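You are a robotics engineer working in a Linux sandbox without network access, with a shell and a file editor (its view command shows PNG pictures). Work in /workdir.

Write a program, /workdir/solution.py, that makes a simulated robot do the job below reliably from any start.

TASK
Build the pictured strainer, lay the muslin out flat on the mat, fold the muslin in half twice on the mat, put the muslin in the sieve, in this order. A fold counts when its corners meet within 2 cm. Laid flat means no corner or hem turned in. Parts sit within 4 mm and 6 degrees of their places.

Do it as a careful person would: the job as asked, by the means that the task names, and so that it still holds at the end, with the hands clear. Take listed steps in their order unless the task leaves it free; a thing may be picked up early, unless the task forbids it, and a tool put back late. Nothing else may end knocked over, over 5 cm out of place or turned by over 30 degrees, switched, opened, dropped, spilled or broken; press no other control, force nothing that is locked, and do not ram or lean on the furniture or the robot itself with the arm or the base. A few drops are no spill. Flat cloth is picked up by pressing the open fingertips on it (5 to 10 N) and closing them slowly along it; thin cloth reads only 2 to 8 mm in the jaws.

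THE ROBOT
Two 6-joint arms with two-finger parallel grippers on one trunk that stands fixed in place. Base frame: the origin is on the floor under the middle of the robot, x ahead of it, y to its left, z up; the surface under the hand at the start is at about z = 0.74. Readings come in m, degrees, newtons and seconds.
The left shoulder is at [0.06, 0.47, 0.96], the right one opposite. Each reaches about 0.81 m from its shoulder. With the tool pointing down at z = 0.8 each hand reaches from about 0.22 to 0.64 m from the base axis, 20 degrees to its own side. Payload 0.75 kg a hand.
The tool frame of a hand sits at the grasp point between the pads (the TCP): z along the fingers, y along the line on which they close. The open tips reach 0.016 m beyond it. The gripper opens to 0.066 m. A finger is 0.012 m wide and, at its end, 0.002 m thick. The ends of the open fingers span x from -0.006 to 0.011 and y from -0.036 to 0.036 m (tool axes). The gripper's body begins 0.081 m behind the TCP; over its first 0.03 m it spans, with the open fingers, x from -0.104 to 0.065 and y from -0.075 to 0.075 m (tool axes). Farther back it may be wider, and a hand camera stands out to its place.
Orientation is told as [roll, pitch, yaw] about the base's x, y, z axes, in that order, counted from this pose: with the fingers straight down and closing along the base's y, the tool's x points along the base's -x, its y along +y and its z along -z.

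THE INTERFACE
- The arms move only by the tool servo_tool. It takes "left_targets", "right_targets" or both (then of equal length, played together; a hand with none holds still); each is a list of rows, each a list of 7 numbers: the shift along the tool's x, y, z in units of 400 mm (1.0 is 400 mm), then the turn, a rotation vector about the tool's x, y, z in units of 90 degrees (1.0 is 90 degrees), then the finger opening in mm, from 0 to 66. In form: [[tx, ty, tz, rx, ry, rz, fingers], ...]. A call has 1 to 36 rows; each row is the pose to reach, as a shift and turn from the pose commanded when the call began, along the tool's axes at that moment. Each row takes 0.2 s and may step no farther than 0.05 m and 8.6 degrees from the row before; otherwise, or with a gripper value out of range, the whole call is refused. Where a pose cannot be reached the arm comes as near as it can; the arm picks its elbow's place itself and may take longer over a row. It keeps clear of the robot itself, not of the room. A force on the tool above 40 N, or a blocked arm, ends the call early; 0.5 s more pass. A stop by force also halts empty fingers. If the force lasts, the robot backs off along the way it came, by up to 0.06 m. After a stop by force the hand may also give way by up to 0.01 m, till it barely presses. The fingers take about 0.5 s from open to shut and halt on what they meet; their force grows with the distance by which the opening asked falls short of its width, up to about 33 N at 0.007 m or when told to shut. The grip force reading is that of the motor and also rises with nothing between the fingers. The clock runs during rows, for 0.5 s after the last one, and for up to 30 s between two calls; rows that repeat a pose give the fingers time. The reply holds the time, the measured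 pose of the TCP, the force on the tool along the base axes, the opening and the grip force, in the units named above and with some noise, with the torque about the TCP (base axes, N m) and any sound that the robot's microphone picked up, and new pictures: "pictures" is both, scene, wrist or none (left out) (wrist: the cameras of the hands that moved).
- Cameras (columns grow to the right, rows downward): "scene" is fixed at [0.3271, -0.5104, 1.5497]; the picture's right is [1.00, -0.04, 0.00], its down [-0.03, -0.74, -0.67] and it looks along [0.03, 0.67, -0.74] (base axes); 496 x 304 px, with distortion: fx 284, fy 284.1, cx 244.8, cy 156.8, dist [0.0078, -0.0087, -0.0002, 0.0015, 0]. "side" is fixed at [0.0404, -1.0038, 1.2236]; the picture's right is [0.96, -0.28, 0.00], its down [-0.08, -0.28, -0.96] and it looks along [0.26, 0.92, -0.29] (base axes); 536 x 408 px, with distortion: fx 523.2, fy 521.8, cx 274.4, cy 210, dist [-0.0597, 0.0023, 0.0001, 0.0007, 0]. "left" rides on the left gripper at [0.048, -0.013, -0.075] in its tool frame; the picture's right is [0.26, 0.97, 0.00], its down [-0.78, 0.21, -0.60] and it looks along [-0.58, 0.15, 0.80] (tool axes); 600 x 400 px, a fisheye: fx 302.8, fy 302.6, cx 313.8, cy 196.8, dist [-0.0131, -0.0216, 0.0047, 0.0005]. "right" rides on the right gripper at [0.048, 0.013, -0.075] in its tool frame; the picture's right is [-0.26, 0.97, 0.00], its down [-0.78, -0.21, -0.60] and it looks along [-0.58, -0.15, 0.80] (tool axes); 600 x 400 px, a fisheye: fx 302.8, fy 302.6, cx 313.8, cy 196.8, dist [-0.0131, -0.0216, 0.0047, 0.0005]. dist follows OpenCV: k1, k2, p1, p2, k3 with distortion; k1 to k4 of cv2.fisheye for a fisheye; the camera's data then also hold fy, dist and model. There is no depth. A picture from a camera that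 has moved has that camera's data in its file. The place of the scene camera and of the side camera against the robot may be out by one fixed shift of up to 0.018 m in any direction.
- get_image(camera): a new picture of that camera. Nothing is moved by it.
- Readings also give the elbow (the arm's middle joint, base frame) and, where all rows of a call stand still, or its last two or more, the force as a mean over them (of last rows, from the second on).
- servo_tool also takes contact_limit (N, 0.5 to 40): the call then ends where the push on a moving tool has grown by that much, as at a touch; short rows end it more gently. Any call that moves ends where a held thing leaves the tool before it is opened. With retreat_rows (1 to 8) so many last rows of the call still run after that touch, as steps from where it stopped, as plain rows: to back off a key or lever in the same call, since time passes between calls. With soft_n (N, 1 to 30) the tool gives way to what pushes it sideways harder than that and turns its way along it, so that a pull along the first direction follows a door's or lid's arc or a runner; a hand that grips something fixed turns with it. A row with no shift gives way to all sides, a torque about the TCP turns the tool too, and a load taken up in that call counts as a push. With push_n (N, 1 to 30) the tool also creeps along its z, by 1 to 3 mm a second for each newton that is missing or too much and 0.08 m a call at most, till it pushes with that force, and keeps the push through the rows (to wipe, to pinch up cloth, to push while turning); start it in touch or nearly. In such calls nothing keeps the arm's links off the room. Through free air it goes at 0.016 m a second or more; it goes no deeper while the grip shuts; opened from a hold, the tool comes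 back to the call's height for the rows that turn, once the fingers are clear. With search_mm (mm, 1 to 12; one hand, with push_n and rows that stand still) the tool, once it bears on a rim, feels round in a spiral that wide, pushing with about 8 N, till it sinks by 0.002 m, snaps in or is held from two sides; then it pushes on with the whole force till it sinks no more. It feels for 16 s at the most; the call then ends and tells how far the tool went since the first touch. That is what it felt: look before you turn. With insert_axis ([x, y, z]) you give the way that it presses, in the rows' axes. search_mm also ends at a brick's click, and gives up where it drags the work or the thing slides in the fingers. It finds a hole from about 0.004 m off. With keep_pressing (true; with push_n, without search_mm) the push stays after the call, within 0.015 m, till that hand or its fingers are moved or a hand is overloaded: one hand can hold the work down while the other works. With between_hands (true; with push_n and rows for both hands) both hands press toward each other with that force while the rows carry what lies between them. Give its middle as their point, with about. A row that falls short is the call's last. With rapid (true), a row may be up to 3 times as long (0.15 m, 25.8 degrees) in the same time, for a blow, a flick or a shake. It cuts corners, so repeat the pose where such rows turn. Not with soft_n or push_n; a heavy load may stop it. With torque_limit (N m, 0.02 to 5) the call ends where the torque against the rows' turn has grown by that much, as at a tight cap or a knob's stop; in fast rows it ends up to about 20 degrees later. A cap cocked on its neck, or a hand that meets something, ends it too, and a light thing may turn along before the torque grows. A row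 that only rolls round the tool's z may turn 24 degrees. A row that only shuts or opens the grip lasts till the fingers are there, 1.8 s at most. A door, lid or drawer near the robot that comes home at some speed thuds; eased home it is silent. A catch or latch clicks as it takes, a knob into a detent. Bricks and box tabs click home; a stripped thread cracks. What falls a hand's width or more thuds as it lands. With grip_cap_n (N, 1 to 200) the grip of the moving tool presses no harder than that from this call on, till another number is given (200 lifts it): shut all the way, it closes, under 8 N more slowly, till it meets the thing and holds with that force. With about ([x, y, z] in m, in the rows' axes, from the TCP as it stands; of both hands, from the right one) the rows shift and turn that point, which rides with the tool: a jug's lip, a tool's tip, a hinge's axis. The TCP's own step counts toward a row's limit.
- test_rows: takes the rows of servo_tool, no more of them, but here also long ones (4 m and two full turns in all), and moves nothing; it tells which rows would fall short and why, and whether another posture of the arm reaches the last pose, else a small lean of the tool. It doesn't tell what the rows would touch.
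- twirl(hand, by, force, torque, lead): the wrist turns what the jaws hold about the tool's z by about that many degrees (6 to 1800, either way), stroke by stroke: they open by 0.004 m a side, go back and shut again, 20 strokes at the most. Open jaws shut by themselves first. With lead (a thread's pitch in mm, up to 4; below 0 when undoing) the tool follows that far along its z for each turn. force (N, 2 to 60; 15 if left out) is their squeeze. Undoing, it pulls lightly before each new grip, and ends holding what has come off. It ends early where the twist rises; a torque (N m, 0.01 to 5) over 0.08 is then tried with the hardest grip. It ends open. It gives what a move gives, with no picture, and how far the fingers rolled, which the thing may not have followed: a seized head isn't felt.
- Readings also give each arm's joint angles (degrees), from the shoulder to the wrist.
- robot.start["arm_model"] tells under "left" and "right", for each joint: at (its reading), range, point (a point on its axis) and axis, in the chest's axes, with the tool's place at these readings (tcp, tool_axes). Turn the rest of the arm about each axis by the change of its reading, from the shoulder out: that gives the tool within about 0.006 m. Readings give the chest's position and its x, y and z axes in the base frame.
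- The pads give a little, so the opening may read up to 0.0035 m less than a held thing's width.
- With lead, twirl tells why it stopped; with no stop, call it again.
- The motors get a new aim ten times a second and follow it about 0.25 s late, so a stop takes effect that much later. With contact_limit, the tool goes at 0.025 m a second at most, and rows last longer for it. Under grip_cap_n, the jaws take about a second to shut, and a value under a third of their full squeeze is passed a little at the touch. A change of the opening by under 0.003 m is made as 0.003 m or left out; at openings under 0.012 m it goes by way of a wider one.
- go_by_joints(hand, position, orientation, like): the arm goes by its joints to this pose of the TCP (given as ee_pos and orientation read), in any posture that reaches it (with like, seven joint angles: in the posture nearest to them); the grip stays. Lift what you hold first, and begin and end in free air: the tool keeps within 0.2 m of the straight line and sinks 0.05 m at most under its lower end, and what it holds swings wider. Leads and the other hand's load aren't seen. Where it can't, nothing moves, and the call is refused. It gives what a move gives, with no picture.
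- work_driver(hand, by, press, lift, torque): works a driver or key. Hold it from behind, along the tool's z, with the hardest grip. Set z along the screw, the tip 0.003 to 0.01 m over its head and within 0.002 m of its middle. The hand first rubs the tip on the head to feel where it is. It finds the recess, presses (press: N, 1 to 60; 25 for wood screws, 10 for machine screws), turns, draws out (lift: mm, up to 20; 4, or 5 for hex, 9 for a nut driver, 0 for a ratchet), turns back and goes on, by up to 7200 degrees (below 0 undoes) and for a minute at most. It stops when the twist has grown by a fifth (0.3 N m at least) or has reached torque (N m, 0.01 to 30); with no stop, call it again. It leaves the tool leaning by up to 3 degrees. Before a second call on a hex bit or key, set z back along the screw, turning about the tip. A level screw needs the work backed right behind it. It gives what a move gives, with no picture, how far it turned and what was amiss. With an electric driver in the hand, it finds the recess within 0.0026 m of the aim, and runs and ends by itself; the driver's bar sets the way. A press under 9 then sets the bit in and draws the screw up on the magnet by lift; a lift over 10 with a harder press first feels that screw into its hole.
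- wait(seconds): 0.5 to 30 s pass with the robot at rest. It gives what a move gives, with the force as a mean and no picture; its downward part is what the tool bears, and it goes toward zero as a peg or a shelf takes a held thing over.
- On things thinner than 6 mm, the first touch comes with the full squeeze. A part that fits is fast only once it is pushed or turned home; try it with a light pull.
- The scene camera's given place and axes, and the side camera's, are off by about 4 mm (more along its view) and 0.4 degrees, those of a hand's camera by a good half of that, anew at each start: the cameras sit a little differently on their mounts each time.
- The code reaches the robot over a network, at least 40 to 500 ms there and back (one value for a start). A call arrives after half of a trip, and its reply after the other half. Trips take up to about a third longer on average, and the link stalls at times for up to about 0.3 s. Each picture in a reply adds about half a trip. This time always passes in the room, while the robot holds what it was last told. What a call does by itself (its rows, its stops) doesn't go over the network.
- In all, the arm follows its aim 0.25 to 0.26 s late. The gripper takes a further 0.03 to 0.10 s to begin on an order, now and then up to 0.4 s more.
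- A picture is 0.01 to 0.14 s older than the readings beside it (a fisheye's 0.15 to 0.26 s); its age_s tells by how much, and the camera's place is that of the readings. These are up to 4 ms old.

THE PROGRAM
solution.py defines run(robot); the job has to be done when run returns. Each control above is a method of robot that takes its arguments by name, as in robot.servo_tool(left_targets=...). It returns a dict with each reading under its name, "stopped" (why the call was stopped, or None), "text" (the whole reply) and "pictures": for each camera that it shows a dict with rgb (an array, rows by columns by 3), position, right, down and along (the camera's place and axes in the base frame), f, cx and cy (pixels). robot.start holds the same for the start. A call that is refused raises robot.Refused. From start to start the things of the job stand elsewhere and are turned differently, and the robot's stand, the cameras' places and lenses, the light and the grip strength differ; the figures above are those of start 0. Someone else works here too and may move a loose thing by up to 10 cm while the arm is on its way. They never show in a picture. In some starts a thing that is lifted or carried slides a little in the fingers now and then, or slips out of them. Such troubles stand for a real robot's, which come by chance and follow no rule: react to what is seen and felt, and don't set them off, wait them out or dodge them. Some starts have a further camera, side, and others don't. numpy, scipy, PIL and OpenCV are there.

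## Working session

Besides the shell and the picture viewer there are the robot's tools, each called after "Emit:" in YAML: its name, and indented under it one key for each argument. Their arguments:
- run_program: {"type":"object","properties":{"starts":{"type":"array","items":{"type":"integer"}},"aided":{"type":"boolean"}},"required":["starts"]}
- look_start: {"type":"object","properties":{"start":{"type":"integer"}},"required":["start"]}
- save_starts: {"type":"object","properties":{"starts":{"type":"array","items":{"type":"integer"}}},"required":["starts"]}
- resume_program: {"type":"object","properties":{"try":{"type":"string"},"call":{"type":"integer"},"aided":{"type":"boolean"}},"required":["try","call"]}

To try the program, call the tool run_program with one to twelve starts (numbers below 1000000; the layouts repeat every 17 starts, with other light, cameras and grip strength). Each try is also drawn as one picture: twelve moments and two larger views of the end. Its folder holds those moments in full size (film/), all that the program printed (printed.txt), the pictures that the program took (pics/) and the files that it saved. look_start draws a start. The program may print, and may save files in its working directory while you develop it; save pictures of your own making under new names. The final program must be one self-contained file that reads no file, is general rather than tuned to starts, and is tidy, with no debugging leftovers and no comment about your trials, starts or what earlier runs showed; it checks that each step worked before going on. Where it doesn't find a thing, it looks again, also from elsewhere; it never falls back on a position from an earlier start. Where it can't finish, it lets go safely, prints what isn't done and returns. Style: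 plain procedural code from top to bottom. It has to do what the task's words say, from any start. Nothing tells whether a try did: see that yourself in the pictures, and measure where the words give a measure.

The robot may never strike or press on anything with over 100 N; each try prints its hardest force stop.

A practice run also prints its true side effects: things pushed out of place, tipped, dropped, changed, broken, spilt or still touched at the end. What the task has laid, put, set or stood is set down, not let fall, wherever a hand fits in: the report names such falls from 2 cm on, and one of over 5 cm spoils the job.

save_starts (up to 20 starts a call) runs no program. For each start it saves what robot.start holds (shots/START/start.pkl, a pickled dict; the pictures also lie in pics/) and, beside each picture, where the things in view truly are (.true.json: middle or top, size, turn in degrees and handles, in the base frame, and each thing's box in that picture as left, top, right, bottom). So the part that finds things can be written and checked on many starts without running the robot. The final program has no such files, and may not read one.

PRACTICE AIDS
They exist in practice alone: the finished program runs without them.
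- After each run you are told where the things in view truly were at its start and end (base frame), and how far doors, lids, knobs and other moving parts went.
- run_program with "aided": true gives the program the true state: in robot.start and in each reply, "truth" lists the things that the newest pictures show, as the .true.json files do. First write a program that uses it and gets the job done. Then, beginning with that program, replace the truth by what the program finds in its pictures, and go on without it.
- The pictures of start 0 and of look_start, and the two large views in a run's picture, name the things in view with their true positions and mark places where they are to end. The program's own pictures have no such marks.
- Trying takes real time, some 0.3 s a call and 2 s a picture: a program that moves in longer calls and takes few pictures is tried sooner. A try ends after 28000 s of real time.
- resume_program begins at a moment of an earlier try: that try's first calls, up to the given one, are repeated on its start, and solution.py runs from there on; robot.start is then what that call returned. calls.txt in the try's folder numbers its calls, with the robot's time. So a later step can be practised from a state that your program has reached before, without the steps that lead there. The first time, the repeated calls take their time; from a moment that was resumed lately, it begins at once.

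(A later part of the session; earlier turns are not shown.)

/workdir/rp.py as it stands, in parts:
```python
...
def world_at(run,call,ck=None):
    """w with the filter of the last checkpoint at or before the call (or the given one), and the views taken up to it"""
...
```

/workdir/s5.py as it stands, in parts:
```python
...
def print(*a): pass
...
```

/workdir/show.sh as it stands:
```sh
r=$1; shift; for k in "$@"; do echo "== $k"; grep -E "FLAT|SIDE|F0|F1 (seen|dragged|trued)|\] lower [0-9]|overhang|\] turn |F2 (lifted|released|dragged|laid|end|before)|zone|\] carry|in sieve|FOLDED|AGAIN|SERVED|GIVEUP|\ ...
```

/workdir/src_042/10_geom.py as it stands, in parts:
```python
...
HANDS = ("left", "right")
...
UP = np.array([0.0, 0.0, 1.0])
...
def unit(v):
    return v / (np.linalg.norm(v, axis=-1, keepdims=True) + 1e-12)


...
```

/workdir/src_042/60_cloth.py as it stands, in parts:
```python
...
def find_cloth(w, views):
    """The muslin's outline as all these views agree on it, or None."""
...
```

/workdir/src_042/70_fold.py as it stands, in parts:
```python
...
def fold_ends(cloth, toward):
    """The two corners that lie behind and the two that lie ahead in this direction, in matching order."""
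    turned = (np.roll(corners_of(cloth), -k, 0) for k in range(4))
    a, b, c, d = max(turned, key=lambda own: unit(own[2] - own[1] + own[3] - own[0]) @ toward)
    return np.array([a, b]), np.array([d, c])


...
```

```bash
cd /workdir && cat src/40_space.py; sed -n 1,60p src/45_map.py
```

```text
# ---------------------------------------------------------------- room to move

TIP = np.array([0.002, 0.0, 0.015])
HAND_BALLS = np.array([[0.003, 0, -0.015, 0.016], [0.003, -0.02, -0.05, 0.024], [0.003, 0.02, -0.05, 0.024],
                       [0, -0.052, -0.088, 0.028], [0, 0, -0.088, 0.03], [0, 0.052, -0.088, 0.028],
                       [0.045, 0, -0.086, 0.024], [-0.05, 0, -0.13, 0.026], [-0.092, 0, -0.122, 0.03],
                       [0, 0, -0.13, 0.042], [0, 0, -0.17, 0.04], [0, 0, -0.2, 0.04]])
PLATFORM = (upright(-0.122, 0.0, 0.84), 0.3, 0.6)


def at_tip(R, point):
    """The tool's pose with these axes and its fingertips at the point."""
    return pose(R, np.asarray(point, float) - R @ TIP)


def tip_of(T):
    return apply(T, TIP)


def outward(w, hand, point):
    return bearing(np.asarray(point) - w[hand]["points"][1])


def arm_balls(w, hand, T):
    """Balls (x, y, z, radius) that cover the hand at T and its forearm."""
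    shoulder, wrist = w[hand]["points"][1], apply(T, [0, 0, -0.2])
    span = wrist - shoulder
    rise = np.sqrt(max(0.303 ** 2 - span @ span / 4, 0.0))
    elbow = shoulder + span / 2 + rise * unit(UP - unit(span) * unit(span)[2])
    forearm = wrist + np.linspace(0.15, 1.0, 6)[:, None] * (elbow - wrist)
    return np.vstack([np.c_[apply(T, HAND_BALLS[:, :3]), HAND_BALLS[:, 3]], np.c_[forearm, np.full(6, 0.045)]])


def room_left(balls, blocks):
    """The least gap between the balls and upright blocks, each given as (pose of its top, half length, half width)."""
    gaps = [balls[3:, 2] - balls[3:, 3] - TABLE]
    for top, half_x, half_y in [*blocks, PLATFORM]:
        local = apply(inv(top), balls[:, :3])
        beyond = np.c_[np.abs(local[:, :2]) - [half_x, half_y], local[:, 2]]
        gaps.append(np.linalg.norm(np.maximum(beyond, 0), axis=1) - balls[:, 3])
    return min(gap.min() for gap in gaps)


def gap_between(a, b):
    return (np.linalg.norm(a[:, None, :3] - b[None, :, :3], axis=2) - a[:, None, 3] - b[None, :, 3]).min()


def fits(w, hand, T, margin=0.012):
    """Whether the arm can hold the tool at T with joints to spare, clear of what stands on the table."""
    if np.linalg.norm(apply(T, [0, 0, -0.2]) - w[hand]["points"][1]) > 0.585:
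        return False
    return room_left(arm_balls(w, hand, T), w["blocks"].values()) > margin and reachable(w[hand], T)


def hold_pose(w, hand, point, yaw, pitch=0.0, margin=0.012):
    """The pose that fits with the fingertips at the point, leaning least from this yaw and pitch; or None."""
    way = outward(w, hand, point)
    for lean in np.radians(np.arange(0, 66, 5)):
        for turn in (0.0, np.pi, 0.8, -0.8, 2.3, -2.3) if 0 < lean < 0.55 else (0.0,):
            T = at_tip(rot(heading(way + turn - np.pi / 2) * lean) @ tool_axes(yaw, pitch), point)
            if fits(w, hand, T, margin):
                return T
    return None


def watch_pose(w, hand, target, turn, distance, least=0.0, ahead=0.3):
    """A pose that fits, from which the hand's camera looks down on the target as steeply as it can."""
    way = outward(w, hand, target)
    in_tool = w[hand]["mount"][:3, 3] + distance * np.array([-np.sin(ahead), 0.0, np.cos(ahead)])
    for lean in np.arange(least, 1.1, 0.07):
        R = rot(heading(way - np.pi / 2) * lean) @ tool_axes(way + turn, ahead)
        T = pose(R, np.asarray(target, float) - R @ in_tool)
        if fits(w, hand, T, 0.03):
            return T
    return None


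def park(w, hand):
    return pose(tool_axes(-SIDES[hand] * 1.3, -0.2), [0.32, SIDES[hand] * 0.33, 1.05])


def clearance(w, poses):
    """The least gap that the hands, at these poses or where they are, leave to each other and to what stands there."""
    balls = [arm_balls(w, hand, poses[hand] if hand in poses else tool(w, hand)) for hand in HANDS]
    return min(gap_between(*balls), *(room_left(own, w["blocks"].values()) for own in balls))


def tightest(w, starts, route):
    paths, still = lay_path(w, starts, route, 0.04), {hand: tool(w, hand) for hand in HANDS}
    return min(clearance(w, {**still, **dict(zip(paths, poses))}) for poses in zip(*paths.values()))


def travel(w, goals, then=None, **options):
    """Take the hands to their goals through free air, by a detour if the straight way is too tight."""
    regain_aims(w, goals)
    starts = {hand: tool(w, hand) for hand in goals}
    enough, routes = min(0.02, clearance(w, goals) - 0.002, clearance(w, starts) - 0.002), []
    for aside, up in ((0, 0), (0.04, 0), (0, 0.06), (0.08, 0), (0.06, 0.08), (0.12, 0.04), (0, 0.16), (0.12, 0.16)):
        route = {hand: [shifted(T, [0, SIDES[hand] * aside, up]) for T in (starts[hand], goal) if aside or up] + [goal]
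                 for hand, goal in goals.items()}
        routes.append((tightest(w, starts, route), route))
        if routes[-1][0] >= enough:
            break
    route = max(routes, key=lambda pair: pair[0])[1]
    if max(r[0] for r in routes) < enough: print("TIGHT", max(r[0] for r in routes))  # DEV
    return move_hands(w, {hand: route[hand] + (then[hand] if then else []) for hand in goals}, **{"step": 0.042, **options})


def learn_touch(w, hand, height, doubt=0.0007):
    """Update the filter with the fingertips being at this height."""
    def tip_height(state):
        return tip_of(tool(w, hand, state=state))[2]

    J = np.array([tip_height(w["state"] + 1e-6 * d) - tip_height(w["state"]) for d in np.eye(len(w["state"]))]) / 1e-6
    gain = w["doubt"] @ J / (J @ w["doubt"] @ J + doubt ** 2)
    print("touch", hand, (tip_height(w["state"]) - height) * 1e3, np.sqrt(J @ w["doubt"] @ J) * 1e3)  # DEV
    w["state"] = w["state"] + gain * (height - tip_height(w["state"]))
    w["doubt"] = w["doubt"] - np.outer(gain, J @ w["doubt"])


def press(w, force, openings):
    """Bear down with this force where the tools are, while each hand's fingers take its openings."""
    aims = within_row_limits(w, {hand: [pressing_aim(w[hand], w[hand]["q"], force)] * len(own) for hand, own in openings.items()})
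    return play(w, aims, {hand: [own[0]] * (len(aims[hand]) - len(own)) + own for hand, own in openings.items()})


def watch(w, poses):
    """Go to these poses with open fingers and take a view from each."""
    if not travel(w, poses, grip=OPEN, pictures="wrist"):
        rise(w, poses, 0.06)
        travel(w, poses, grip=OPEN, pictures="wrist")
    pictures = w["reply"]["pictures"]
    return [make_view(w, hand, pictures[hand]) if hand in pictures else look(w, hand) for hand in poses]


def rise(w, hands, height, **options):
    return move_hands(w, {hand: [raised(tool(w, hand), height)] for hand in hands}, **options)


def touch_down(w, poses):
    """Lower the tools to these poses, and on by small steps until something holds them back."""
    goals = {hand: raised(T, -0.003) for hand, T in poses.items()}
    for _ in range(8):
        move_hands(w, {hand: [T] for hand, T in goals.items()}, step=0.005)
        print("down", *[(h, round(miss_of(w, h, T, TIP)[2] * 1e3, 1), w[h]["force"][2]) for h, T in goals.items()])  # DEV
        goals = {hand: raised(T, -0.004) for hand, T in goals.items() if miss_of(w, hand, T, TIP)[2] < 0.002}
        if not goals:
            break


def feel_height(w, spots, height):
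    """Touch a bare surface of known height with the shut fingertips, to learn where these are."""
    travel(w, {hand: raised(T, 0.07) for hand, T in spots.items()}, {hand: [raised(T, 0.018)] for hand, T in spots.items()},
           grip=0.0, learn=True)
    touch_down(w, {hand: raised(T, 0.009) for hand, T in spots.items()})
    press(w, 6.0, dict.fromkeys(spots, [0.0] * 2))
    for hand in spots:
        learn_touch(w, hand, height)
    rise(w, spots, 0.07)


# ---------------------------------------------------------------- the table from above
# A map is an array over the table: its rows run along x and its columns along y.

CELL = 0.0015
MAP_START, MAP_END = np.array([0.18, -0.48]), np.array([0.78, 0.86])
MAP_XY = np.stack(np.meshgrid(*map(np.arange, MAP_START, MAP_END, [CELL, CELL]), indexing="ij"), -1)


def overhead(view, z):
    """The view's colours laid on the map at height z, and which cells it sees."""
    coarse = MAP_START + CELL * (np.stack(np.indices(-(-np.array(MAP_XY.shape[:2]) // 4)), -1) * 4 + 1.5)
    local = apply(inv(view["camera"]), np.dstack([coarse, np.full(coarse.shape[:2], z)]))
    uv = cv2.resize(project(view, local), None, fx=4, fy=4)[:MAP_XY.shape[0], :MAP_XY.shape[1]]
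    near = np.linalg.norm(MAP_XY - view["camera"][:2, 3], axis=2) < 2.0 * (view["camera"][2, 3] - z)
    return sample(view["smooth"], uv), (sample(view["free"], uv, cv2.INTER_NEAREST) > 0) & near


def covered(T, half_x, half_y):
    """The cells inside a rectangle."""
    local = (MAP_XY - T[:2, 3]) @ T[:2, :2]
    return (np.abs(local[..., 0]) < half_x) & (np.abs(local[..., 1]) < half_y)


def tidy(mask, opening=2, closing=2):
    mask = cv2.morphologyEx(mask.astype(np.uint8), cv2.MORPH_OPEN, disc(opening))
    return cv2.morphologyEx(mask, cv2.MORPH_CLOSE, disc(closing))


def patches(mask):
    """The outlines of a map's patches, counter-clockwise and in metres, largest first, each with its area."""
    found = []
    for contour in cv2.findContours(mask.astype(np.uint8), cv2.RETR_EXTERNAL, cv2.CHAIN_APPROX_NONE)[0]:
        points = MAP_START + CELL * contour[:, 0, ::-1]
        area = cv2.contourArea(points.astype(np.float32), True)
        found.append((abs(area), points if area > 0 else points[::-1]))
    return sorted(found, key=lambda patch: -patch[0])


def without_surroundings(w, view, above=TABLE, spared=None):
    """A copy of the view with the other arm masked, and what stands higher than `above`."""
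    view = dict(view, free=view["free"].copy(), camera=camera_pose(w, view))
    to_camera = inv(view["camera"])
    for *middle, radius in view["other arm"]:
        hide(view, apply(to_camera, middle + 1.4 * radius * np.vstack([np.eye(3), -np.eye(3)])))
    for name, (top, half_x, half_y) in w["blocks"].items():
        if name != spared and top[2, 3] > above:
            corners = [[x, y, z] for x in (-half_x, half_x) for y in (-half_y, half_y) for z in (0, above - top[2, 3])]
            hide(view, apply(to_camera @ top, corners))
    return view
```

```bash
cd /workdir && cat k6.py; grep -E "lower|F1 seen|\] seen|lengths" runs/042_start67/log.txt | sed -n '1,14p' | cut -c1-260; ls runs | sed 's/_.*//' | uniq -c | tail -8; cat rp.py | head -50
```

```text
from rp import *
import re,ast
for d in sorted(glob.glob('runs/04[12]*')):
    L=open(d+'/log.txt').read().split('\n'); lows=[]
    for i,l in enumerate(L):
        t=l.split('] ',1)[-1].strip()
        if t.startswith('lower 0.'):
            call=int(l[1:4]); j=max(k for k in range(i) if 'F1 seen' in L[k]); seen_call=int(L[j][1:4])
            est={m[0]:np.array(eval(m[1])) for m in re.findall(r"\('(\w+)', array\((\[[^\]]*\])\)",t)}
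            f1=[x for x in L[j:] if '] F1 ' in x]
            n=next((k for k,x in enumerate(f1) if k and ('F1 seen' in x)),len(f1)-1)
            lo=lambda x:np.array(ast.literal_eval(x[x.index('[['):x.index(']]')+2]))
            first,second,final=lo(f1[0]),lo(f1[1]),lo(f1[n])
            lz=[float(x) for x in re.findall(r'lz *(-?\d+)',f1[0])]; lz2=[float(x) for x in re.findall(r'lz *(-?\d+)',f1[n])]
            w,views=world_at(d,seen_call)[:2]
            ks=sorted(views)
            vs=[views[k] for k in ks if k[0]==seen_call] if isinstance(ks[0],tuple) else None
            cloth=find_cloth(w,vs)
            way=unit(np.r_[-np.cos(-.7),-np.sin(-.7),0]); closed,hem=fold_ends(cloth,way); hem=hem[np.argsort(-hem[:,1])]
            s=d[5:8]+' '+d[-2:]
            for k,h in enumerate(HANDS):
                A=np.c_[way,unit(hem[k]-hem[1-k])][:2]
                I=lambda v:'%4.0f%4.0f'%tuple(v@A*1e3)
                s+=' || local%s line%s moved%s lz %2.0f>%2.0f'%(I(est[h][:2]-final[k]),I(hem[k][:2]-final[k]),I(final[k]-first[k]),lz[k],lz2[k])
            print(s)
[ 12  34.8] seen 0.2 0.0138 [0.1328 0.0931 0.1122 0.1033] gaps [105.  92. 108. 103.] [14.  3.  7. 17.] 0
[ 23  65.8] seen 0.415 0.0202 [0.1593 0.2095 0.146  0.1597] gaps [99. 45. 89. 65.] [15. 22. 12. 29.] 0
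[ 37 107.0] seen 0.441 1.0 [0.0481 0.1766 0.2948 0.1818] gaps [106.  93.  34.  45.] [0. 0. 6. 4.] 0
[ 55 163.8] seen 0.865 0.0102 [0.246  0.1992 0.2399 0.2102] gaps [12. 20. 25. 13.] [3. 4. 4. 0.] 0
[ 73 215.4] seen 1.042 0.0056 [0.2485 0.2433 0.2449 0.2461] gaps [3. 2. 6. 1.] [7. 5. 8. 3.] 0
[ 73 215.4] F0 upper z [5. 3.] lower z [1. 1.] hems 0.237 0.236 open 0.99
[ 82 238.1] F1 pinched    159-104  2 lz  1 d189 |  166 104  6 lz  1 d196 | lower [[0.544, 0.14], [0.521, -0.099]] 0.240
[ 88 260.3] seen 0.57 0.0169 [0.1343 0.2557 0.138  0.2381] gaps [54. 59. 46. 66.] [ 6.  3.  8. 22.] 0
[ 88 260.3] F1 seen       -11  37  9 lz 18 d 39 |  -19 -15  7 lz  3 d 24 | lower [[0.45, 0.125], [0.292, -0.02]] 0.215
[ 88 260.3] lengths [0.1342 0.1363]
[ 89 266.2] lower 0.2362 [('left', array([0.452, 0.156, 0.744]), 33), ('right', array([ 0.2909, -0.0168,  0.744 ]), 31)]
[ 89 266.2] lower est-true [array([18., 25.]), array([ 3., -2.])]
[ 94 280.8] F1 dragged      7   6  4 lz  1 d 10 |   22 -20  5 lz  3 d 29 | lower [[0.448, 0.166], [0.292, -0.02]] 0.243
[ 99 296.1] F1 dragged     -9  -8 10 lz  3 d 14 |    8 -17  7 lz  4 d 19 | lower [[0.449, 0.166], [0.292, -0.02]] 0.243
      1 035
      1 036
      1 037
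      1 038
     12 039
     12 040
     12 041
     12 042
"""load the library and logged runs offline"""
import glob, pickle, os, sys
exec(''.join(open(f).read() for f in sorted(glob.glob('/workdir/src/[1-8]*.py'))))
np.set_printoptions(precision=4,suppress=True,linewidth=190)
def load(run):
    if not os.path.isdir(run): run=glob.glob(f'/workdir/runs/{run}*')[0]
    s,L=pickle.load(open(run+'/log.pkl','rb'))
    files={c:sorted(glob.glob(f'{run}/pics/*_{c}.png')) for c in('left','right','scene','side')}
    need={c:sum(c in r.get('pictures',{}) for r in [s]+[l[2] for l in L]) for c in files}
    files={c:f[len(f)-need[c]:] for c,f in files.items()}
    for r in [s]+[l[2] for l in L]:
        for c,p in r.get('pictures',{}).items():
            p['file']=files[c].pop(0);p['rgb']=cv2.imread(p['file'])[...,::-1].copy()
    return s,L
class Replay:
    class Refused(Exception): pass
    class End(BaseException): pass
    def __init__(s,run,upto=None): s.start,s.L=load(run);s.k=0;s.upto=upto or len(s.L)
    def __getattr__(s,name):
        def call(**k):
            if s.k>=s.upto: raise s.End('end')
            n,kk,r=s.L[s.k]
            if n!=name: raise s.End(f'diverged at {s.k}: {name} vs {n}')
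            s.k+=1
            if 'refused' in r: raise s.Refused(r['refused'])
            return r
        return call
def mmdeg(v): return np.r_[v[:3]*1e3,np.degrees(v[3:])].round(2)
def save(name,img,scale=1):
    if scale!=1: img=cv2.resize(img,None,fx=scale,fy=scale,interpolation=cv2.INTER_CUBIC if scale>1 else cv2.INTER_AREA)
    cv2.imwrite(name,img[...,::-1] if img.ndim==3 else img)
def grid(ims,cols):
    h=max(i.shape[0] for i in ims);w=max(i.shape[1] for i in ims)
    M=np.zeros((h*((len(ims)+cols-1)//cols),w*cols,3),np.uint8)
    for k,i in enumerate(ims): M[k//cols*h:k//cols*h+i.shape[0],k%cols*w:k%cols*w+i.shape[1]]=i if i.ndim==3 else i[...,None]
    return M
def draw(view,T,E,im=None,col=(255,0,0),sc=1):
    im=cv2.resize(view['rgb'],None,fx=sc,fy=sc,interpolation=cv2.INTER_CUBIC) if im is None else im
    for u in project(view,apply(T,E[:,:3])): cv2.circle(im,tuple(int(round((v+.5)*sc-.5)) for v in u),1 if sc>1.5 else 0,col,-1)
    return im
def label(im,t):
    im=im.copy();cv2.putText(im,str(t),(4,18),0,.6,(255,0,0),2);return im
def world_at(run,call,ck=None):
    """w with the filter of the last checkpoint at or before the call (or the given one), and the views taken up to it"""
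    s,L=load(run); cks=sorted(glob.glob(run+'/ck_*.pkl')); f=[c for c in cks if int(c[-7:-4])<=(call if ck is None else ck)][-1]
    w=pickle.load(open(f,'rb')); w['quiet']=True; views={}
    for k,(n,a,r) in enumerate(L[:call+1]):
        if 'refused' in r: continue
        if 'left_ee_pos' in r: take_readings(w,r)
        for h in HANDS:
```

```bash
cd /workdir && cat > k7.py <<'EOF'
from rp import *
import re,ast
for d in sorted(glob.glob('runs/04[012]*')):
    L=open(d+'/log.txt').read().split('\n')
    for i,l in enumerate(L):
        t=l.split('] ',1)[-1].strip()
        if t.startswith('lower 0.'):
            j=max(k for k in range(i) if 'F1 seen' in L[k])
            est={m[0]:np.array(eval(m[1])) for m in re.findall(r"\('(\w+)', array\((\[[^\]]*\])\)",t)}
            f1=[x for x in L[j:] if '] F1 ' in x]
            n=next((k for k,x in enumerate(f1) if k and ('F1 seen' in x)),len(f1)-1)
            lo=lambda x:np.array(ast.literal_eval(x[x.index('[['):x.index(']]')+2]))
            first,second,final=lo(f1[0]),lo(f1[1]),lo(f1[n])
            lz=[float(x) for x in re.findall(r'lz *(-?\d+)',f1[0])]; lz2=[float(x) for x in re.findall(r'lz *(-?\d+)',f1[n])]
            seen=[x for x in L[:j] if '] seen' in x][-1]; bl=re.findall(r'\[([ \d.]+)\] \d+$',seen)[0]
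            way=unit(np.r_[-np.cos(-.7),-np.sin(-.7),0]); s=d[6:8]+' '+d[-2:]
            for k,h in enumerate(HANDS):
                A=np.c_[way,np.cross(way,UP)*(1,-1)[k]][:2]
                I=lambda v:'%4.0f%4.0f'%tuple(v@A*1e3)
                s+=' || e0%s e1%s eN%s lz%3.0f>%2.0f'%(I(est[h][:2]-first[k]),I(est[h][:2]-second[k]),I(est[h][:2]-final[k]),lz[k],lz2[k])
            print(s,'hem %.3f'%np.linalg.norm(first[0]-first[1]),bl.replace('.',''))
EOF
python3 k7.py
```

```text
Traceback (most recent call last):
  File "/workdir/k7.py", line 20, in <module>
    s+=' || e0%s e1%s eN%s lz%3.0f>%2.0f'%(I(est[h][:2]-first[k]),I(est[h][:2]-second[k]),I(est[h][:2]-final[k]),lz[k],lz2[k])
                                             ~~~^^^
KeyError: 'left'
```

```bash
cd /workdir && sed -i "s/04\[012\]/04[12]/" k7.py && python3 k7.py
```

```text
41 52 || e0   0  -1 e1  -0  -2 eN  -0  -2 lz  5> 2 || e0  -1  -3 e1  -3  -6 eN  -2  -3 lz 10> 6 hem 0.245 6 5 0 1
41 53 || e0  -0   1 e1  -0   1 eN  -0   1 lz  1> 1 || e0  -4  -7 e1   2 -11 eN   2 -11 lz 21> 9 hem 0.241  3 10  6  4
41 54 || e0   2   1 e1   2   1 eN   2   1 lz  1> 1 || e0  -6  -8 e1   6 -17 eN  -3  -1 lz 23>18 hem 0.233  4 17  4  0
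41 55 || e0   1   1 e1   1   1 eN   1  -3 lz  1> 1 || e0  -2  -1 e1  -2  -1 eN  -2  -2 lz  7> 4 hem 0.235 0 7 9 1
41 56 || e0  -8  -3 e1  -9  -4 eN  -9  -4 lz  1> 1 || e0   0   4 e1   0   4 eN   1   2 lz  1> 1 hem 0.240 3 6 6 2
41 57 || e0  -4  -1 e1  -4  -1 eN  -4  -1 lz  1> 1 || e0   1  -1 e1  -0  -1 eN   1  -2 lz  3> 3 hem 0.238 6 9 1 7
41 59 || e0  -3   2 e1  -2   2 eN  -2  -8 lz  1> 1 || e0   5  -0 e1  -1  -1 eN  -1  -2 lz 17> 7 hem 0.231 14  5  1 11
41 60 || e0  -5  -0 e1  -4  -1 eN  -4  -1 lz  8> 7 || e0  -6  -5 e1  -6  -5 eN  -5  -6 lz  6> 5 hem 0.241 0 5 6 3
41 61 || e0  -0   1 e1  -0  -0 eN   0  -4 lz  1> 1 || e0   3  -1 e1   1  -1 eN   1  -1 lz 11> 7 hem 0.237 6 2 3 7
41 62 || e0   1  -1 e1   1  -1 eN   1  -1 lz  1> 1 || e0   1  -4 e1  -1  -6 eN  -1  -4 lz 12> 6 hem 0.243 11  6  0  5
42 63 || e0  -4  -2 e1  -4  -3 eN  -3  -4 lz  1> 1 || e0   6  -0 e1   5  -1 eN   5  -1 lz  5> 1 hem 0.233 9 2 8 5
42 64 || e0   3   1 e1   3   1 eN   2   1 lz  1> 1 || e0  10  -2 e1  10  -2 eN   9  -2 lz  7> 7 hem 0.240 11  3  1  5
42 65 || e0   9   7 e1   5   4 eN   3   1 lz  8> 6 || e0   3   1 e1   2  -1 eN   4  -9 lz  1> 1 hem 0.229  7  4  4 12
42 66 || e0   4  -2 e1   4  -2 eN   4  -2 lz  4> 2 || e0  -1   6 e1  -6   5 eN  -6   3 lz 16> 1 hem 0.237 7 4 1 8
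42 67 || e0  18  25 e1 -10  -5 eN  -9  -4 lz 18> 8 || e0   3  -2 e1   3  -2 eN   3  -2 lz  3> 4 hem 0.214  6  3  8 22
42 68 || e0   9  -2 e1   9  -2 eN   8  -3 lz  1> 1 || e0  -1   0 e1  -1   0 eN  -1   0 lz  1> 1 hem 0.246 5 8 2 5
42 69 || e0  -2  -1 e1  -2  -1 eN  -3  -2 lz 10> 4 || e0   5   3 e1   5   0 eN   4  -2 lz 11> 5 hem 0.239 10  3  1  8
42 70 || e0  10   5 e1  -3   1 eN  -2   0 lz 19> 6 || e0   2  -2 e1   1  -4 eN   1  -6 lz 11> 8 hem 0.233  6  4  5 15
42 71 || e0   3  -1 e1   3  -1 eN   3  -1 lz  1> 1 || e0   6   1 e1   3  -2 eN   3  -2 lz  6> 1 hem 0.243 8 0 1 5
42 72 || e0   5   3 e1  -3  -0 eN  -3  -0 lz 18> 7 || e0   5  -1 e1   5  -1 eN   6  -1 lz  1> 1 hem 0.237  7  5  8 15
42 73 || e0   1  -1 e1   1  -1 eN   1  -1 lz  1> 1 || e0   9   3 e1   4   0 eN   6   1 lz 10> 9 hem 0.239 10  3  1  3
42 74 || e0  -1  26 e1 -20  13 eN  -3  12 lz 23> 1 || e0   5  -2 e1   5  -2 eN   3   2 lz  2> 2 hem 0.219 12  2  8 20
```

```bash
cd /workdir && cat > k8.py <<'EOF'
from rp import *
import re,ast
R=[];T=[]
for d in sorted(glob.glob('runs/04[12]*')):
    L=open(d+'/log.txt').read().split('\n')
    for i,l in enumerate(L):
        t=l.split('] ',1)[-1].strip()
        if t.startswith('lengths'):
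            f=L[i-1]; v=[list(map(float,re.findall(r'-?\d+',p.split('lz')[0][-15:]))) for p in f.split('|')[:2]]
            call=int(l[1:4]); w,views=world_at(d,call)[:2]; vs=[views[k] for k in sorted(views) if k[0]==call]
            cloth=find_cloth(w,vs); way=unit(np.r_[-np.cos(-.7),-np.sin(-.7),0]); closed,hem=fold_ends(cloth,way); o=np.argsort(-hem[:,1]); le=((hem-closed)@way)[o]*1e3
            side=[x for x in L[:i] if 'SIDE' in x][-1].split()[-1]
            li=[x for x in L[:i] if '] lifted' in x][-1].split('lifted')[1]
            # after truing
            nx=next((k for k in range(i+1,len(L)) if 'F1 seen' in L[k] or 'AGAIN' in L[k]),None); s2=''
            if nx and 'F1 seen' in L[nx]:
                c2=int(L[nx][1:4]); v2=[list(map(float,re.findall(r'-?\d+',p.split('lz')[0][-15:]))) for p in L[nx].split('|')[:2]]
                w,views=world_at(d,c2)[:2]; c=find_cloth(w,[views[k] for k in sorted(views) if k[0]==c2]); cl,he=fold_ends(c,way); o2=np.argsort(-he[:,1]); l2=((he-cl)@way)[o2]*1e3
                s2=' -> %s %s widths %s hem %.0f fold %.0f share %.3f'%(v2[0][:2],v2[1][:2],l2.round(),np.linalg.norm(he[0]-he[1])*1e3,np.linalg.norm(cl[0]-cl[1])*1e3,c['share'])
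                T.append([v2[0][0],v2[1][0],*l2,c['share']])
            R.append([v[0][0],v[1][0],*le,cloth['share'],v[0][1],v[1][1]]); print(d[6:8],d[-2:],v[0][:2],v[1][:2],le.round(),'%.3f'%cloth['share'],s2.replace('.0,',',').replace('.0]',']'))
R=np.array(R);print(R.mean(0),R.std(0))
for k in(0,1):
    for cols in ([2+k],[2,3],[2+k,4]):
        A=np.c_[np.ones(len(R)),R[:,cols]-R[:,cols].mean(0)];x=np.linalg.lstsq(A,R[:,k],rcond=None)[0];print(k,cols,x,(R[:,k]-A@x).std())
EOF
python3 k8.py
```

```text
Traceback (most recent call last):
  File "/workdir/k8.py", line 18, in <module>
    w,views=world_at(d,c2)[:2]; c=find_cloth(w,[views[k] for k in sorted(views) if k[0]==c2]); cl,he=fold_ends(c,way); o2=np.argsort(-he[:,1]); l2=((he-cl)@way)[o2]*1e3
                                  ~~~~~~~~~~^^^^^^^^^^^^^^^^^^^^^^^^^^^^^^^^^^^^^^^^^^^^^^^^^
  File "<string>", line 1444, in find_cloth
  File "<string>", line 831, in tidy
cv2.error: OpenCV(4.12.0) :-1: error: (-5:Bad argument) in function 'morphologyEx'
> Overload resolution failed:
>  - src is not a numpy array, neither a scalar
>  - Expected Ptr<cv::UMat> for argument 'src'
```

```bash
cd /workdir && sed -n '/^def world_at/,$p' rp.py; grep -n "checkpoint\|F1 seen" runs/041_start52/log.txt | cut -c1-100 | tail -8; cat src/30_vision.py | sed -n '/^def make_view/,/^def /p;/^def look/,/^def /p'
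```

```text
def world_at(run,call,ck=None):
    """w with the filter of the last checkpoint at or before the call (or the given one), and the views taken up to it"""
    s,L=load(run); cks=sorted(glob.glob(run+'/ck_*.pkl')); f=[c for c in cks if int(c[-7:-4])<=(call if ck is None else ck)][-1]
    w=pickle.load(open(f,'rb')); w['quiet']=True; views={}
    for k,(n,a,r) in enumerate(L[:call+1]):
        if 'refused' in r: continue
        if 'left_ee_pos' in r: take_readings(w,r)
        for h in HANDS:
            if h in r.get('pictures',{}): views[k,h]=make_view(w,h,r['pictures'][h]); views[k,h]['truth']=r.get('truth')
    return w,views,L
113:[ 86 277.0] F1 seen       -30 -22 11 lz  5 d 38 |  -51   2  2 lz 10 d 52 | lower [[0.445, 0.191]
114:[ 86 277.0] checkpoint seen
151:[108 349.8] F1 seen        -6   0 10 lz  2 d 10 |    9 -16  1 lz  6 d 19 | lower [[0.445, 0.192]
152:[108 349.8] checkpoint seen
201:[143 454.2] checkpoint seen
219:[157 494.7] checkpoint seen
242:[176 550.2] checkpoint seen
265:[195 606.0] checkpoint seen
def make_view(w, hand, picture):
    """A hand camera's picture with its pose and the mask of what the fingers leave free."""
    view = dict(picture, hand=hand, q=w[hand]["q"], opening=w[hand]["opening"])
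    view["smooth"] = cv2.GaussianBlur(picture["rgb"].astype(np.float32), (0, 0), 0.7)
    rows, columns = np.indices(picture["rgb"].shape[:2])
    view["free"] = (np.hypot(columns - view["cx"], rows - view["cy"]) < view["f"]).astype(np.uint8)
    other = HANDS[1 - HANDS.index(hand)]
    view["camera"], view["other arm"] = camera_pose(w, view), arm_balls(w, other, tool(w, other))
    for side in (-1, 1):
        for body in (FINGER, KNUCKLE):
            hide(view, apply(inv(mount(w, hand)), (body + [0, view["opening"] / 2, 0]) * [1, side, 1]), 5)
    return view


def look(w, hand):
def look(w, hand):
    return make_view(w, hand, w["robot"].get_image(camera=hand)["pictures"][hand])


# ---------------------------------------------------------------- outlines
# An outline is an array of rows: a point, the tangent there (counter-clockwise round the thing,
# as the camera sees it), and the way in which the colour changes outward (zero for any way).

ANY, BRIGHTER = np.zeros(3), np.ones(3) / 3 ** 0.5
BLUER = np.array([-1.0, 0.0, 1.0]) / 2 ** 0.5
GREENER = np.array([-1.0, 2.0, -1.0]) / 6 ** 0.5


def line(a, b, colour, step=0.005):
```

```bash
cd /workdir && python3 - <<'EOF'
s=open('k8.py').read()
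s=s.replace("[views[k] for k in sorted(views) if k[0]==call]","last(views,call)").replace("[views[k] for k in sorted(views) if k[0]==c2]","last(views,c2)")
s=s.replace("R=[];T=[]","R=[];T=[]\ndef last(views,c):\n    m=max(k[0] for k in views if k[0]<c); return [views[k] for k in sorted(views) if k[0]==m]")
open('k8.py','w').write(s)
EOF
python3 k8.py
```

```text
Traceback (most recent call last):
  File "/workdir/k8.py", line 23, in <module>
    R.append([v[0][0],v[1][0],*le,cloth['share'],v[0][1],v[1][1]]); print(d[6:8],d[-2:],v[0][:2],v[1][:2],le.round(),'%.3f'%cloth['share'],s2.replace('.0,',',').replace('.0]',']'))
              ~~~~^^^
IndexError: list index out of range
```

```bash
cd /workdir && sed -i "s/f=L\[i-1\];/f=[x for x in L[:i] if 'F1 seen' in x][-1];/" k8.py && sed -i "s/re.findall(r'-?\\\\d+',p.split('lz')\[0\]\[-15:\])/re.findall(r'-?\\\\d+',p.split('lz')[0][-13:])/g" k8.py && python3 k8.py
```

```text
42 63 [-26.0, 8.0] [-21.0, 0.0] [130. 136.] 0.562  -> [2, 7] [15, -7] widths [114. 114.] hem 246 fold 248 share 0.487
42 64 [-34.0, -21.0] [-12.0, 5.0] [122. 138.] 0.551  -> [-3, 1] [19, -6] widths [121. 119.] hem 253 fold 244 share 0.515
42 65 [-36.0, 10.0] [-27.0, -10.0] [139. 134.] 0.573  -> [-7, 4] [5, -13] widths [122. 113.] hem 251 fold 246 share 0.503
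42 66 [5.0, -19.0] [-35.0, 12.0] [122. 121.] 0.517  -> [3, 4] [4, -15] widths [124. 112.] hem 247 fold 252 share 0.508
42 67 [-11.0, 37.0] [-19.0, -15.0] [136. 134.] 0.570  -> [-25, -9] [4, -27] widths [138. 112.] hem 246 fold 248 share 0.528
42 68 [8.0, -29.0] [-51.0, 17.0] [116. 142.] 0.560  -> [7, -4] [6, -9] widths [121. 117.] hem 250 fold 246 share 0.508
42 69 [4.0, 11.0] [-27.0, -10.0] [ 86. 144.] 0.479 
42 69 [-24.0, -16.0] [-40.0, 4.0] [133. 134.] 0.568  -> [-5, -15] [5, -6] widths [118. 117.] hem 247 fold 243 share 0.499
42 70 [-25.0, 13.0] [-24.0, -9.0] [133. 127.] 0.564  -> [-0, 1] [1, -11] widths [113. 112.] hem 248 fold 249 share 0.482
42 71 [-24.0, -1.0] [-17.0, -2.0] [136. 126.] 0.559  -> [1, -1] [5, -9] widths [120. 115.] hem 245 fold 247 share 0.500
42 72 [-31.0, 16.0] [-19.0, -13.0] [135. 125.] 0.563  -> [-5, 3] [2, -7] widths [123. 119.] hem 251 fold 250 share 0.522
42 73 [-45.0, -24.0] [-41.0, 10.0] [135. 143.] 0.593  -> [-14, -9] [10, -7] widths [127. 109.] hem 253 fold 250 share 0.509
42 74 [-6.0, 13.0] [-47.0, 3.0] [117. 150.] 0.554 
[-18.8462 -29.2308 126.0732 134.9576   0.5549  -0.1538  -0.6154] [16.4917 11.8915 13.8523  8.08    0.0273 19.062   9.8335]
0 [2] [-18.8462  -0.8003] 12.209941192995982
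0 [2, 3] [-18.8462  -0.957   -0.5422] 11.60197435249912
0 [2, 4] [ -18.8462   -0.437  -215.0119] 11.834480661031405
1 [3] [-29.2308  -0.7087] 10.422165707328327
1 [2, 3] [-29.2308  -0.0067  -0.7144] 10.421850404408309
1 [3, 4] [-29.2308  -0.7121 -35.1846] 10.37797735321103
```

```bash
cd /workdir && cat s8.py | head -20; for f in runs/04[12]_*/log.txt; do python3 - $f <<'EOF'
import sys,re,ast,numpy as np
L=open(sys.argv[1]).read().split('\n'); s=''
for i,l in enumerate(L):
    if '] seen ' in l and float(l.split()[l.split().index('seen')+1])>.97:
        c=L[i+1]
        if 'cloth seen [[' not in c: continue
        P=np.array(ast.literal_eval(c[c.index('[['):c.index(']]')+2])); op=c[c.index(']]')+2:].split()[0]
        g=re.findall(r'\[([^\]]*)\]',l.split('seen')[1]); mx=lambda t:max(map(float,t.split()))
        flat=any('FLAT' in x for x in L[i:i+4])
        s+=' | %s g%2.0f b%2.0f o%s z%2.0f h%3.0f%s'%(l.split('seen')[1].split()[0].ljust(5),mx(g[1]),mx(g[2]),op[1:].ljust(3) if op[0]=='0' else '1. ',P[:,2].max()*1e3-744,np.linalg.norm(P-np.roll(P,1,0),axis=1).min()*1e3,'*' if flat else ' ')
print(sys.argv[1][6:8],sys.argv[1][14:16],s)
EOF
done
```

```text
"""flatten history: per look, action before it, measured share/gaps, true openness and corner errors"""
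import sys,re,glob,ast,numpy as np
def cerr(c):
    c=np.array(c);best=None
    for o in (c,c[::-1]):
        z=(o[:,:2]-o[:,:2].mean(0))@[1,1j];
        for drop in range(4):
            k=[i for i in range(4) if i!=drop];id_=.24/2**.5*1j**np.arange(4);a=z[k]-z[k].mean();b=id_[k]-id_[k].mean();r=(a*b.conj()).sum();r/=abs(r)
            e=np.abs(z-((id_-id_[k].mean())*r+z[k].mean()))
            if best is None or e.sum()<best.sum(): best=e if o is c else e[::-1]
    return best
for d in sorted(glob.glob(f'runs/{sys.argv[1]}_start*'),key=lambda d:int(d.split('start')[1])):
    k=d.split('start')[1]
    if len(sys.argv)>2 and k not in sys.argv[2:]: continue
    L=open(d+'/log.txt').read().split('\n');act='';out=[]
    for i,l in enumerate(L):
        t=l.split('] ',1)[-1]
        if t.startswith('plan '): act=('H' if 'True' in t else 'S')+('+' if float(t.split()[3])>0 else '-')+('r' if abs(float(t.split()[4]))>.8 else '')
        elif t.startswith('strokes'): act='m%d'%t.count("('")
        elif t.startswith('VAR1'): break
41 51  | 1.051 g 5 b11 o.98 z 5 h226  | 1.049 g 6 b14 o.99 z 5 h227  | 1.032 g28 b30 o.96 z 5 h213  | 1.054 g 5 b14 o.99 z 5 h223  | 1.064 g 2 b 7 o1.  z 5 h239* | 1.006 g22 b20 o.95 z14 h220  | 1.037 g12 b15 o.97 z13 h227 
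41 52  | 1.048 g10 b 7 o.99 z 9 h223  | 1.036 g 9 b 8 o.98 z 9 h222*
41 53  | 1.053 g 5 b 9 o.99 z 6 h236  | 1.05  g 4 b 6 o.98 z 6 h236*
41 54  | 1.055 g17 b16 o.99 z 4 h230  | 1.053 g11 b 9 o.99 z 4 h237* | 1.031 g15 b14 o.96 z12 h219  | 1.025 g 7 b11 o.95 z11 h217  | 1.032 g25 b27 o.96 z10 h206 
41 55  | 1.038 g 8 b 7 o.98 z11 h229  | 1.039 g 7 b 7 o.98 z10 h228*
41 56  | 1.042 g 4 b11 o.98 z 7 h224  | 1.034 g 6 b12 o.98 z 6 h222  | 1.03  g26 b30 o.96 z 6 h211  | 1.042 g16 b26 o.97 z 6 h213  | 1.047 g14 b17 o.99 z11 h227  | 1.055 g12 b14 o.99 z15 h232  | 1.047 g14 b15 o.99 z 8 h230  | 0.978 g40 b29 o.92 z 7 h213  | 1.015 g23 b24 o.95 z 6 h210  | 1.037 g13 b17 o.98 z14 h216  | 1.016 g14 b15 o.95 z11 h227  | 1.011 g17 b17 o.95 z11 h227  | 0.976 g38 b23 o.91 z11 h214  | 1.053 g 5 b 8 o.99 z12 h238*
41 57  | 1.036 g 8 b 7 o.97 z 7 h234*
41 58  | 1.025 g11 b12 o.97 z12 h221  | 1.017 g12 b13 o.96 z12 h224  | 0.984 g35 b20 o.93 z12 h210  | 1.003 g19 b14 o.95 z13 h210  | 0.983 g14 b12 o.94 z11 h230  | 0.992 g27 b16 o.93 z10 h180  | 0.986 g27 b16 o.93 z 9 h180  | 1.034 g 2 b 5 o.98 z13 h236 
41 59  | 0.975 g22 b16 o.92 z16 h197  | 0.983 g23 b15 o.93 z12 h195  | 1.059 g 7 b12 o1.  z19 h229  | 1.059 g 5 b10 o1.  z19 h230*
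41 60  | 0.995 g11 b15 o.94 z13 h219  | 0.994 g11 b16 o.93 z11 h221  | 1.049 g 9 b13 o.99 z 5 h234  | 1.051 g10 b13 o.99 z 5 h232*
41 61  | 0.999 g15 b12 o.94 z 1 h203  | 0.995 g17 b13 o.94 z 1 h202  | 0.985 g29 b13 o.93 z 4 h189  | 0.999 g19 b12 o.94 z 3 h198  | 1.043 g 6 b12 o.98 z 8 h226  | 1.037 g 7 b11 o.97 z 8 h225  | 0.988 g30 b21 o.93 z 8 h215  | 1.048 g 2 b 4 o.99 z 7 h232*
41 62  | 1.046 g 7 b 7 o.98 z 9 h238  | 1.035 g10 b 7 o.98 z 9 h237*
42 63  | 0.998 g19 b15 o.95 z 7 h219  | 1.044 g 4 b 7 o.98 z 5 h238*
42 64  | 1.018 g16 b18 o.96 z 5 h217  | 1.028 g 5 b11 o.97 z 5 h234  | 1.059 g 2 b 6 o1.  z 4 h238*
42 65  | 1.004 g10 b10 o.95 z15 h226  | 1.024 g 4 b11 o.96 z16 h226  | 1.054 g 5 b 5 o.98 z19 h227  | 1.053 g 4 b 5 o.98 z19 h227  | 1.046 g10 b10 o.99 z16 h228*
42 66  | 0.99  g 7 b 6 o.94 z15 h218  | 1.005 g 8 b 7 o.95 z16 h218*
42 67  | 1.042 g 6 b 8 o.99 z 5 h236*
42 68  | 1.036 g16 b 8 o.98 z11 h229  | 1.036 g 5 b 4 o.98 z 9 h234* | 0.974 g23 b24 o.92 z 3 h213  | 1.03  g13 b12 o.97 z10 h230 
42 69  | 1.028 g 8 b 8 o.97 z 7 h231* | 1.041 g11 b15 o.98 z 5 h232  | 1.041 g10 b16 o.99 z 5 h222  | 1.039 g 8 b13 o.98 z10 h231  | 1.034 g 6 b 9 o.98 z 9 h231*
42 70  | 0.981 g36 b24 o.92 z 5 h161  | 0.998 g22 b16 o.94 z11 h217  | 1.016 g 8 b 8 o.96 z 9 h217  | 1.051 g 3 b 8 o1.  z11 h238*
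42 71  | 1.052 g 4 b 8 o.99 z 9 h236*
42 72  | 1.043 g 5 b 8 o.98 z 6 h232*
42 73  | 1.033 g 9 b13 o.98 z 8 h224  | 1.033 g11 b16 o.98 z 7 h220  | 1.051 g 9 b 8 o1.  z 8 h230*
42 74  | 1.021 g10 b10 o.96 z12 h206*
```

```bash
cd /workdir && cat k1.py | head -30; python3 k1.py turn 2>&1 | cut -c1-200 | tail -50
```

```text
"""corner scoops and end scoops: geometry against which layers came up"""
import re,glob,sys,numpy as np
num=lambda s:[float(x) for x in re.findall(r'-?\d+\.?\d*(?:e-?\d+)?',s)]
def f2(l):
    out=[]
    for p in l.split('|')[:4]:
        p=re.sub(r'.*[LU][12]','',p);out.append([float(p[:4]),float(p[4:8]),float(p[8:11])])
    return np.array(out)
kind=sys.argv[1]
for d in sorted(glob.glob('runs/04*')):
    try:L=open(d+'/log.txt').read().split('\n')
    except: continue
    last=None;on=False
    for i,l in enumerate(L):
        t=l.split('] ',1)[-1]
        if t.startswith(kind+' ('): on=True;pr=sh=None;pre=last
        if t.startswith('F2 before'): pre=f2(t)
        if t.startswith('pressed') and on: pr=t
        if t.startswith('shut') and on: sh=t
        if t.startswith('F2 '):
            last=f2(t)
            if t.startswith('F2 lifted') and on and pr:
                on=False;p=num(pr);s=num(sh);z=last[:,2]+np.r_[0,0,0,0]
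                yaw=np.radians(p[-1]);lean=np.array(p[-3:-1]);tilt=lean@[np.cos(yaw),np.sin(yaw)];pitch=lean@[-np.sin(yaw),np.cos(yaw)]
                up=''.join('#' if v>40 else '.' for v in z)
                print(d[5:8],d[-2:],up,'tab %2.0f low %.1f'%(p[1]*1e3,p[3]*1e3),'tilt %3.0f pitch %3.0f yaw %4.0f'%(tilt,pitch,p[-1]),'pz %4.1f sz %4.1f op %.1f'%(p[6],s[3],s[0]*1e3),'L2z %2.0f'%pre[0,2],' '.join('(%3.0f%4.0f%3.0f)'%tuple(v) for v in (pre[1:] if kind=='carry' else pre[2:]-pre[3]*[1,1,0])), '' if kind=='carry' else 'lifted d (%3.0f%4.0f)'%tuple((last[2]-last[3])[:2]))
041 52 ..## tab 27 low 2.8 tilt   4 pitch   0 yaw  -46 pz -0.4 sz  0.0 op 8.1 L2z  2 ( 15  11  1) (  0   0  6) lifted d ( -4   8)
041 53 ..## tab 27 low 2.8 tilt   4 pitch -11 yaw  -38 pz  0.2 sz  3.9 op 3.0 L2z  1 ( 11   1  8) (  0   0  9) lifted d (  1   2)
041 53 ..#. tab 33 low 2.8 tilt   4 pitch -10 yaw  -38 pz  0.2 sz  0.8 op 1.8 L2z  1 (  2   9  6) (  0   0  1) lifted d ( 68   3)
041 53 ..## tab 36 low 2.8 tilt   4 pitch -10 yaw  -38 pz  0.1 sz  0.4 op 2.3 L2z  1 ( -2  -1  4) (  0   0  3) lifted d (  8   5)
041 55 ..#. tab 27 low 2.8 tilt   5 pitch  -5 yaw  -43 pz -0.4 sz -0.4 op 1.5 L2z  1 (  2   1 10) (  0   0  4) lifted d ( 82 -11)
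041 55 ..## tab 33 low 2.8 tilt   3 pitch  -5 yaw  -43 pz -0.4 sz -0.3 op 2.0 L2z  1 (  2  -4 12) (  0   0  4) lifted d ( 11 -14)
041 55 ..## tab 36 low 2.8 tilt   3 pitch  -5 yaw  -43 pz -0.4 sz -0.9 op 2.2 L2z  1 (  5   2 15) (  0   0  7) lifted d ( 39  -1)
041 56 ..## tab 27 low 2.8 tilt   5 pitch -25 yaw  -37 pz  1.2 sz  1.1 op 2.5 L2z  1 (  3   8  9) (  0   0  1) lifted d ( 50  24)
041 56 ..## tab 33 low 2.8 tilt   3 pitch -20 yaw  -36 pz  1.3 sz  1.0 op 3.4 L2z  1 ( -1  13 13) (  0   0  1) lifted d ( 39  23)
041 56 ..## tab 36 low 2.8 tilt   3 pitch -20 yaw  -36 pz  1.2 sz  0.9 op 2.7 L2z  1 (  8  16 17) (  0   0  1) lifted d ( 44  11)
041 57 ..## tab 27 low 2.8 tilt   4 pitch  -0 yaw  -42 pz  1.0 sz  7.1 op 1.8 L2z  1 (  2   8  6) (  0   0  3) lifted d (  3  10)
041 59 ..## tab 27 low 2.8 tilt   5 pitch   0 yaw  -40 pz  1.2 sz  1.2 op 2.0 L2z  1 (  8   3 11) (  0   0  7) lifted d ( 12  10)
041 60 ..## tab 27 low 2.8 tilt   4 pitch  -6 yaw  -47 pz  1.1 sz  2.3 op 5.6 L2z  7 ( -1 -14 16) (  0   0  5) lifted d ( 18 -21)
041 61 ..## tab 27 low 2.8 tilt   4 pitch  -5 yaw  -39 pz  1.0 sz  0.7 op 1.6 L2z  1 (  4   1  7) (  0   0  7) lifted d (  2   4)
041 62 ..## tab 27 low 2.8 tilt   4 pitch   0 yaw  -48 pz  0.9 sz  0.5 op 3.2 L2z  1 (  2   6  7) (  0   0  6) lifted d ( 13  -2)
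042 63 ..## tab 27 low 2.7 tilt   4 pitch  -0 yaw  -41 pz -0.2 sz  2.5 op 1.9 L2z  1 (  7  16  2) (  0   0  1) lifted d (  8  21)
042 64 ..#. tab 27 low 2.7 tilt   5 pitch  -5 yaw  -44 pz  1.0 sz  1.0 op 5.0 L2z  1 (  5  20  5) (  0   0  7) lifted d ( 48  19)
042 64 ..## tab 33 low 2.7 tilt   3 pitch  -5 yaw  -44 pz  0.8 sz  0.5 op 2.6 L2z  1 (  0  21  8) (  0   0  7) lifted d ( 21  28)
042 65 ..## tab 27 low 2.7 tilt   5 pitch  -5 yaw  -41 pz -0.4 sz -0.5 op 2.1 L2z  6 ( 12   5  4) (  0   0  1) lifted d ( 22   2)
042 66 ..## tab 27 low 2.7 tilt   4 pitch  -0 yaw  -45 pz -0.2 sz  0.3 op 1.6 L2z  2 ( 14   6 12) (  0   0  1) lifted d ( 18  13)
042 67 ..## tab 27 low 2.7 tilt   4 pitch  -5 yaw  -40 pz  0.4 sz  0.1 op 1.4 L2z  8 ( 27   4  7) (  0   0  4) lifted d ( 32   7)
042 68 ..#. tab 27 low 2.7 tilt   5 pitch  -5 yaw  -43 pz -0.4 sz  1.3 op 1.4 L2z  1 (  9   7  1) (  0   0  1) lifted d ( 53   3)
042 68 ..#. tab 33 low 2.7 tilt   3 pitch  -5 yaw  -43 pz -0.1 sz  0.3 op 2.2 L2z  1 (  5  14  1) (  0   0  1) lifted d ( 37   1)
042 68 ..#. tab 36 low 2.7 tilt   3 pitch  -5 yaw  -43 pz -0.2 sz  0.2 op 1.9 L2z  1 ( -6  10  1) (  0   0  1) lifted d ( 29  -1)
042 69 ..#. tab 27 low 2.7 tilt   4 pitch  -5 yaw  -39 pz -0.3 sz -0.3 op 1.4 L2z  4 (  6   5 14) (  0   0  5) lifted d ( 68   4)
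042 69 ..## tab 33 low 2.7 tilt   4 pitch  -5 yaw  -39 pz -0.5 sz -0.3 op 1.4 L2z  4 (  3   6 17) (  0   0  7) lifted d ( 16  -1)
042 70 ..## tab 27 low 2.7 tilt   4 pitch  -6 yaw  -38 pz  0.3 sz  0.4 op 2.1 L2z  6 ( 10   1 13) (  0   0  8) lifted d ( 17  -7)
042 71 ..## tab 27 low 2.7 tilt   4 pitch -11 yaw  -37 pz -1.6 sz  2.5 op 2.2 L2z  1 (  9   5 11) (  0   0  1) lifted d ( 21  -6)
042 72 ..## tab 33 low 2.7 tilt   4 pitch   0 yaw  -38 pz  0.7 sz  0.2 op 2.2 L2z  7 (  3   2  4) (  0   0  1) lifted d ( 21  14)
042 73 ..## tab 27 low 2.7 tilt   4 pitch  -0 yaw  -44 pz  0.3 sz  6.2 op 2.0 L2z  1 (  7  10  9) (  0   0  9) lifted d (  7  10)
```

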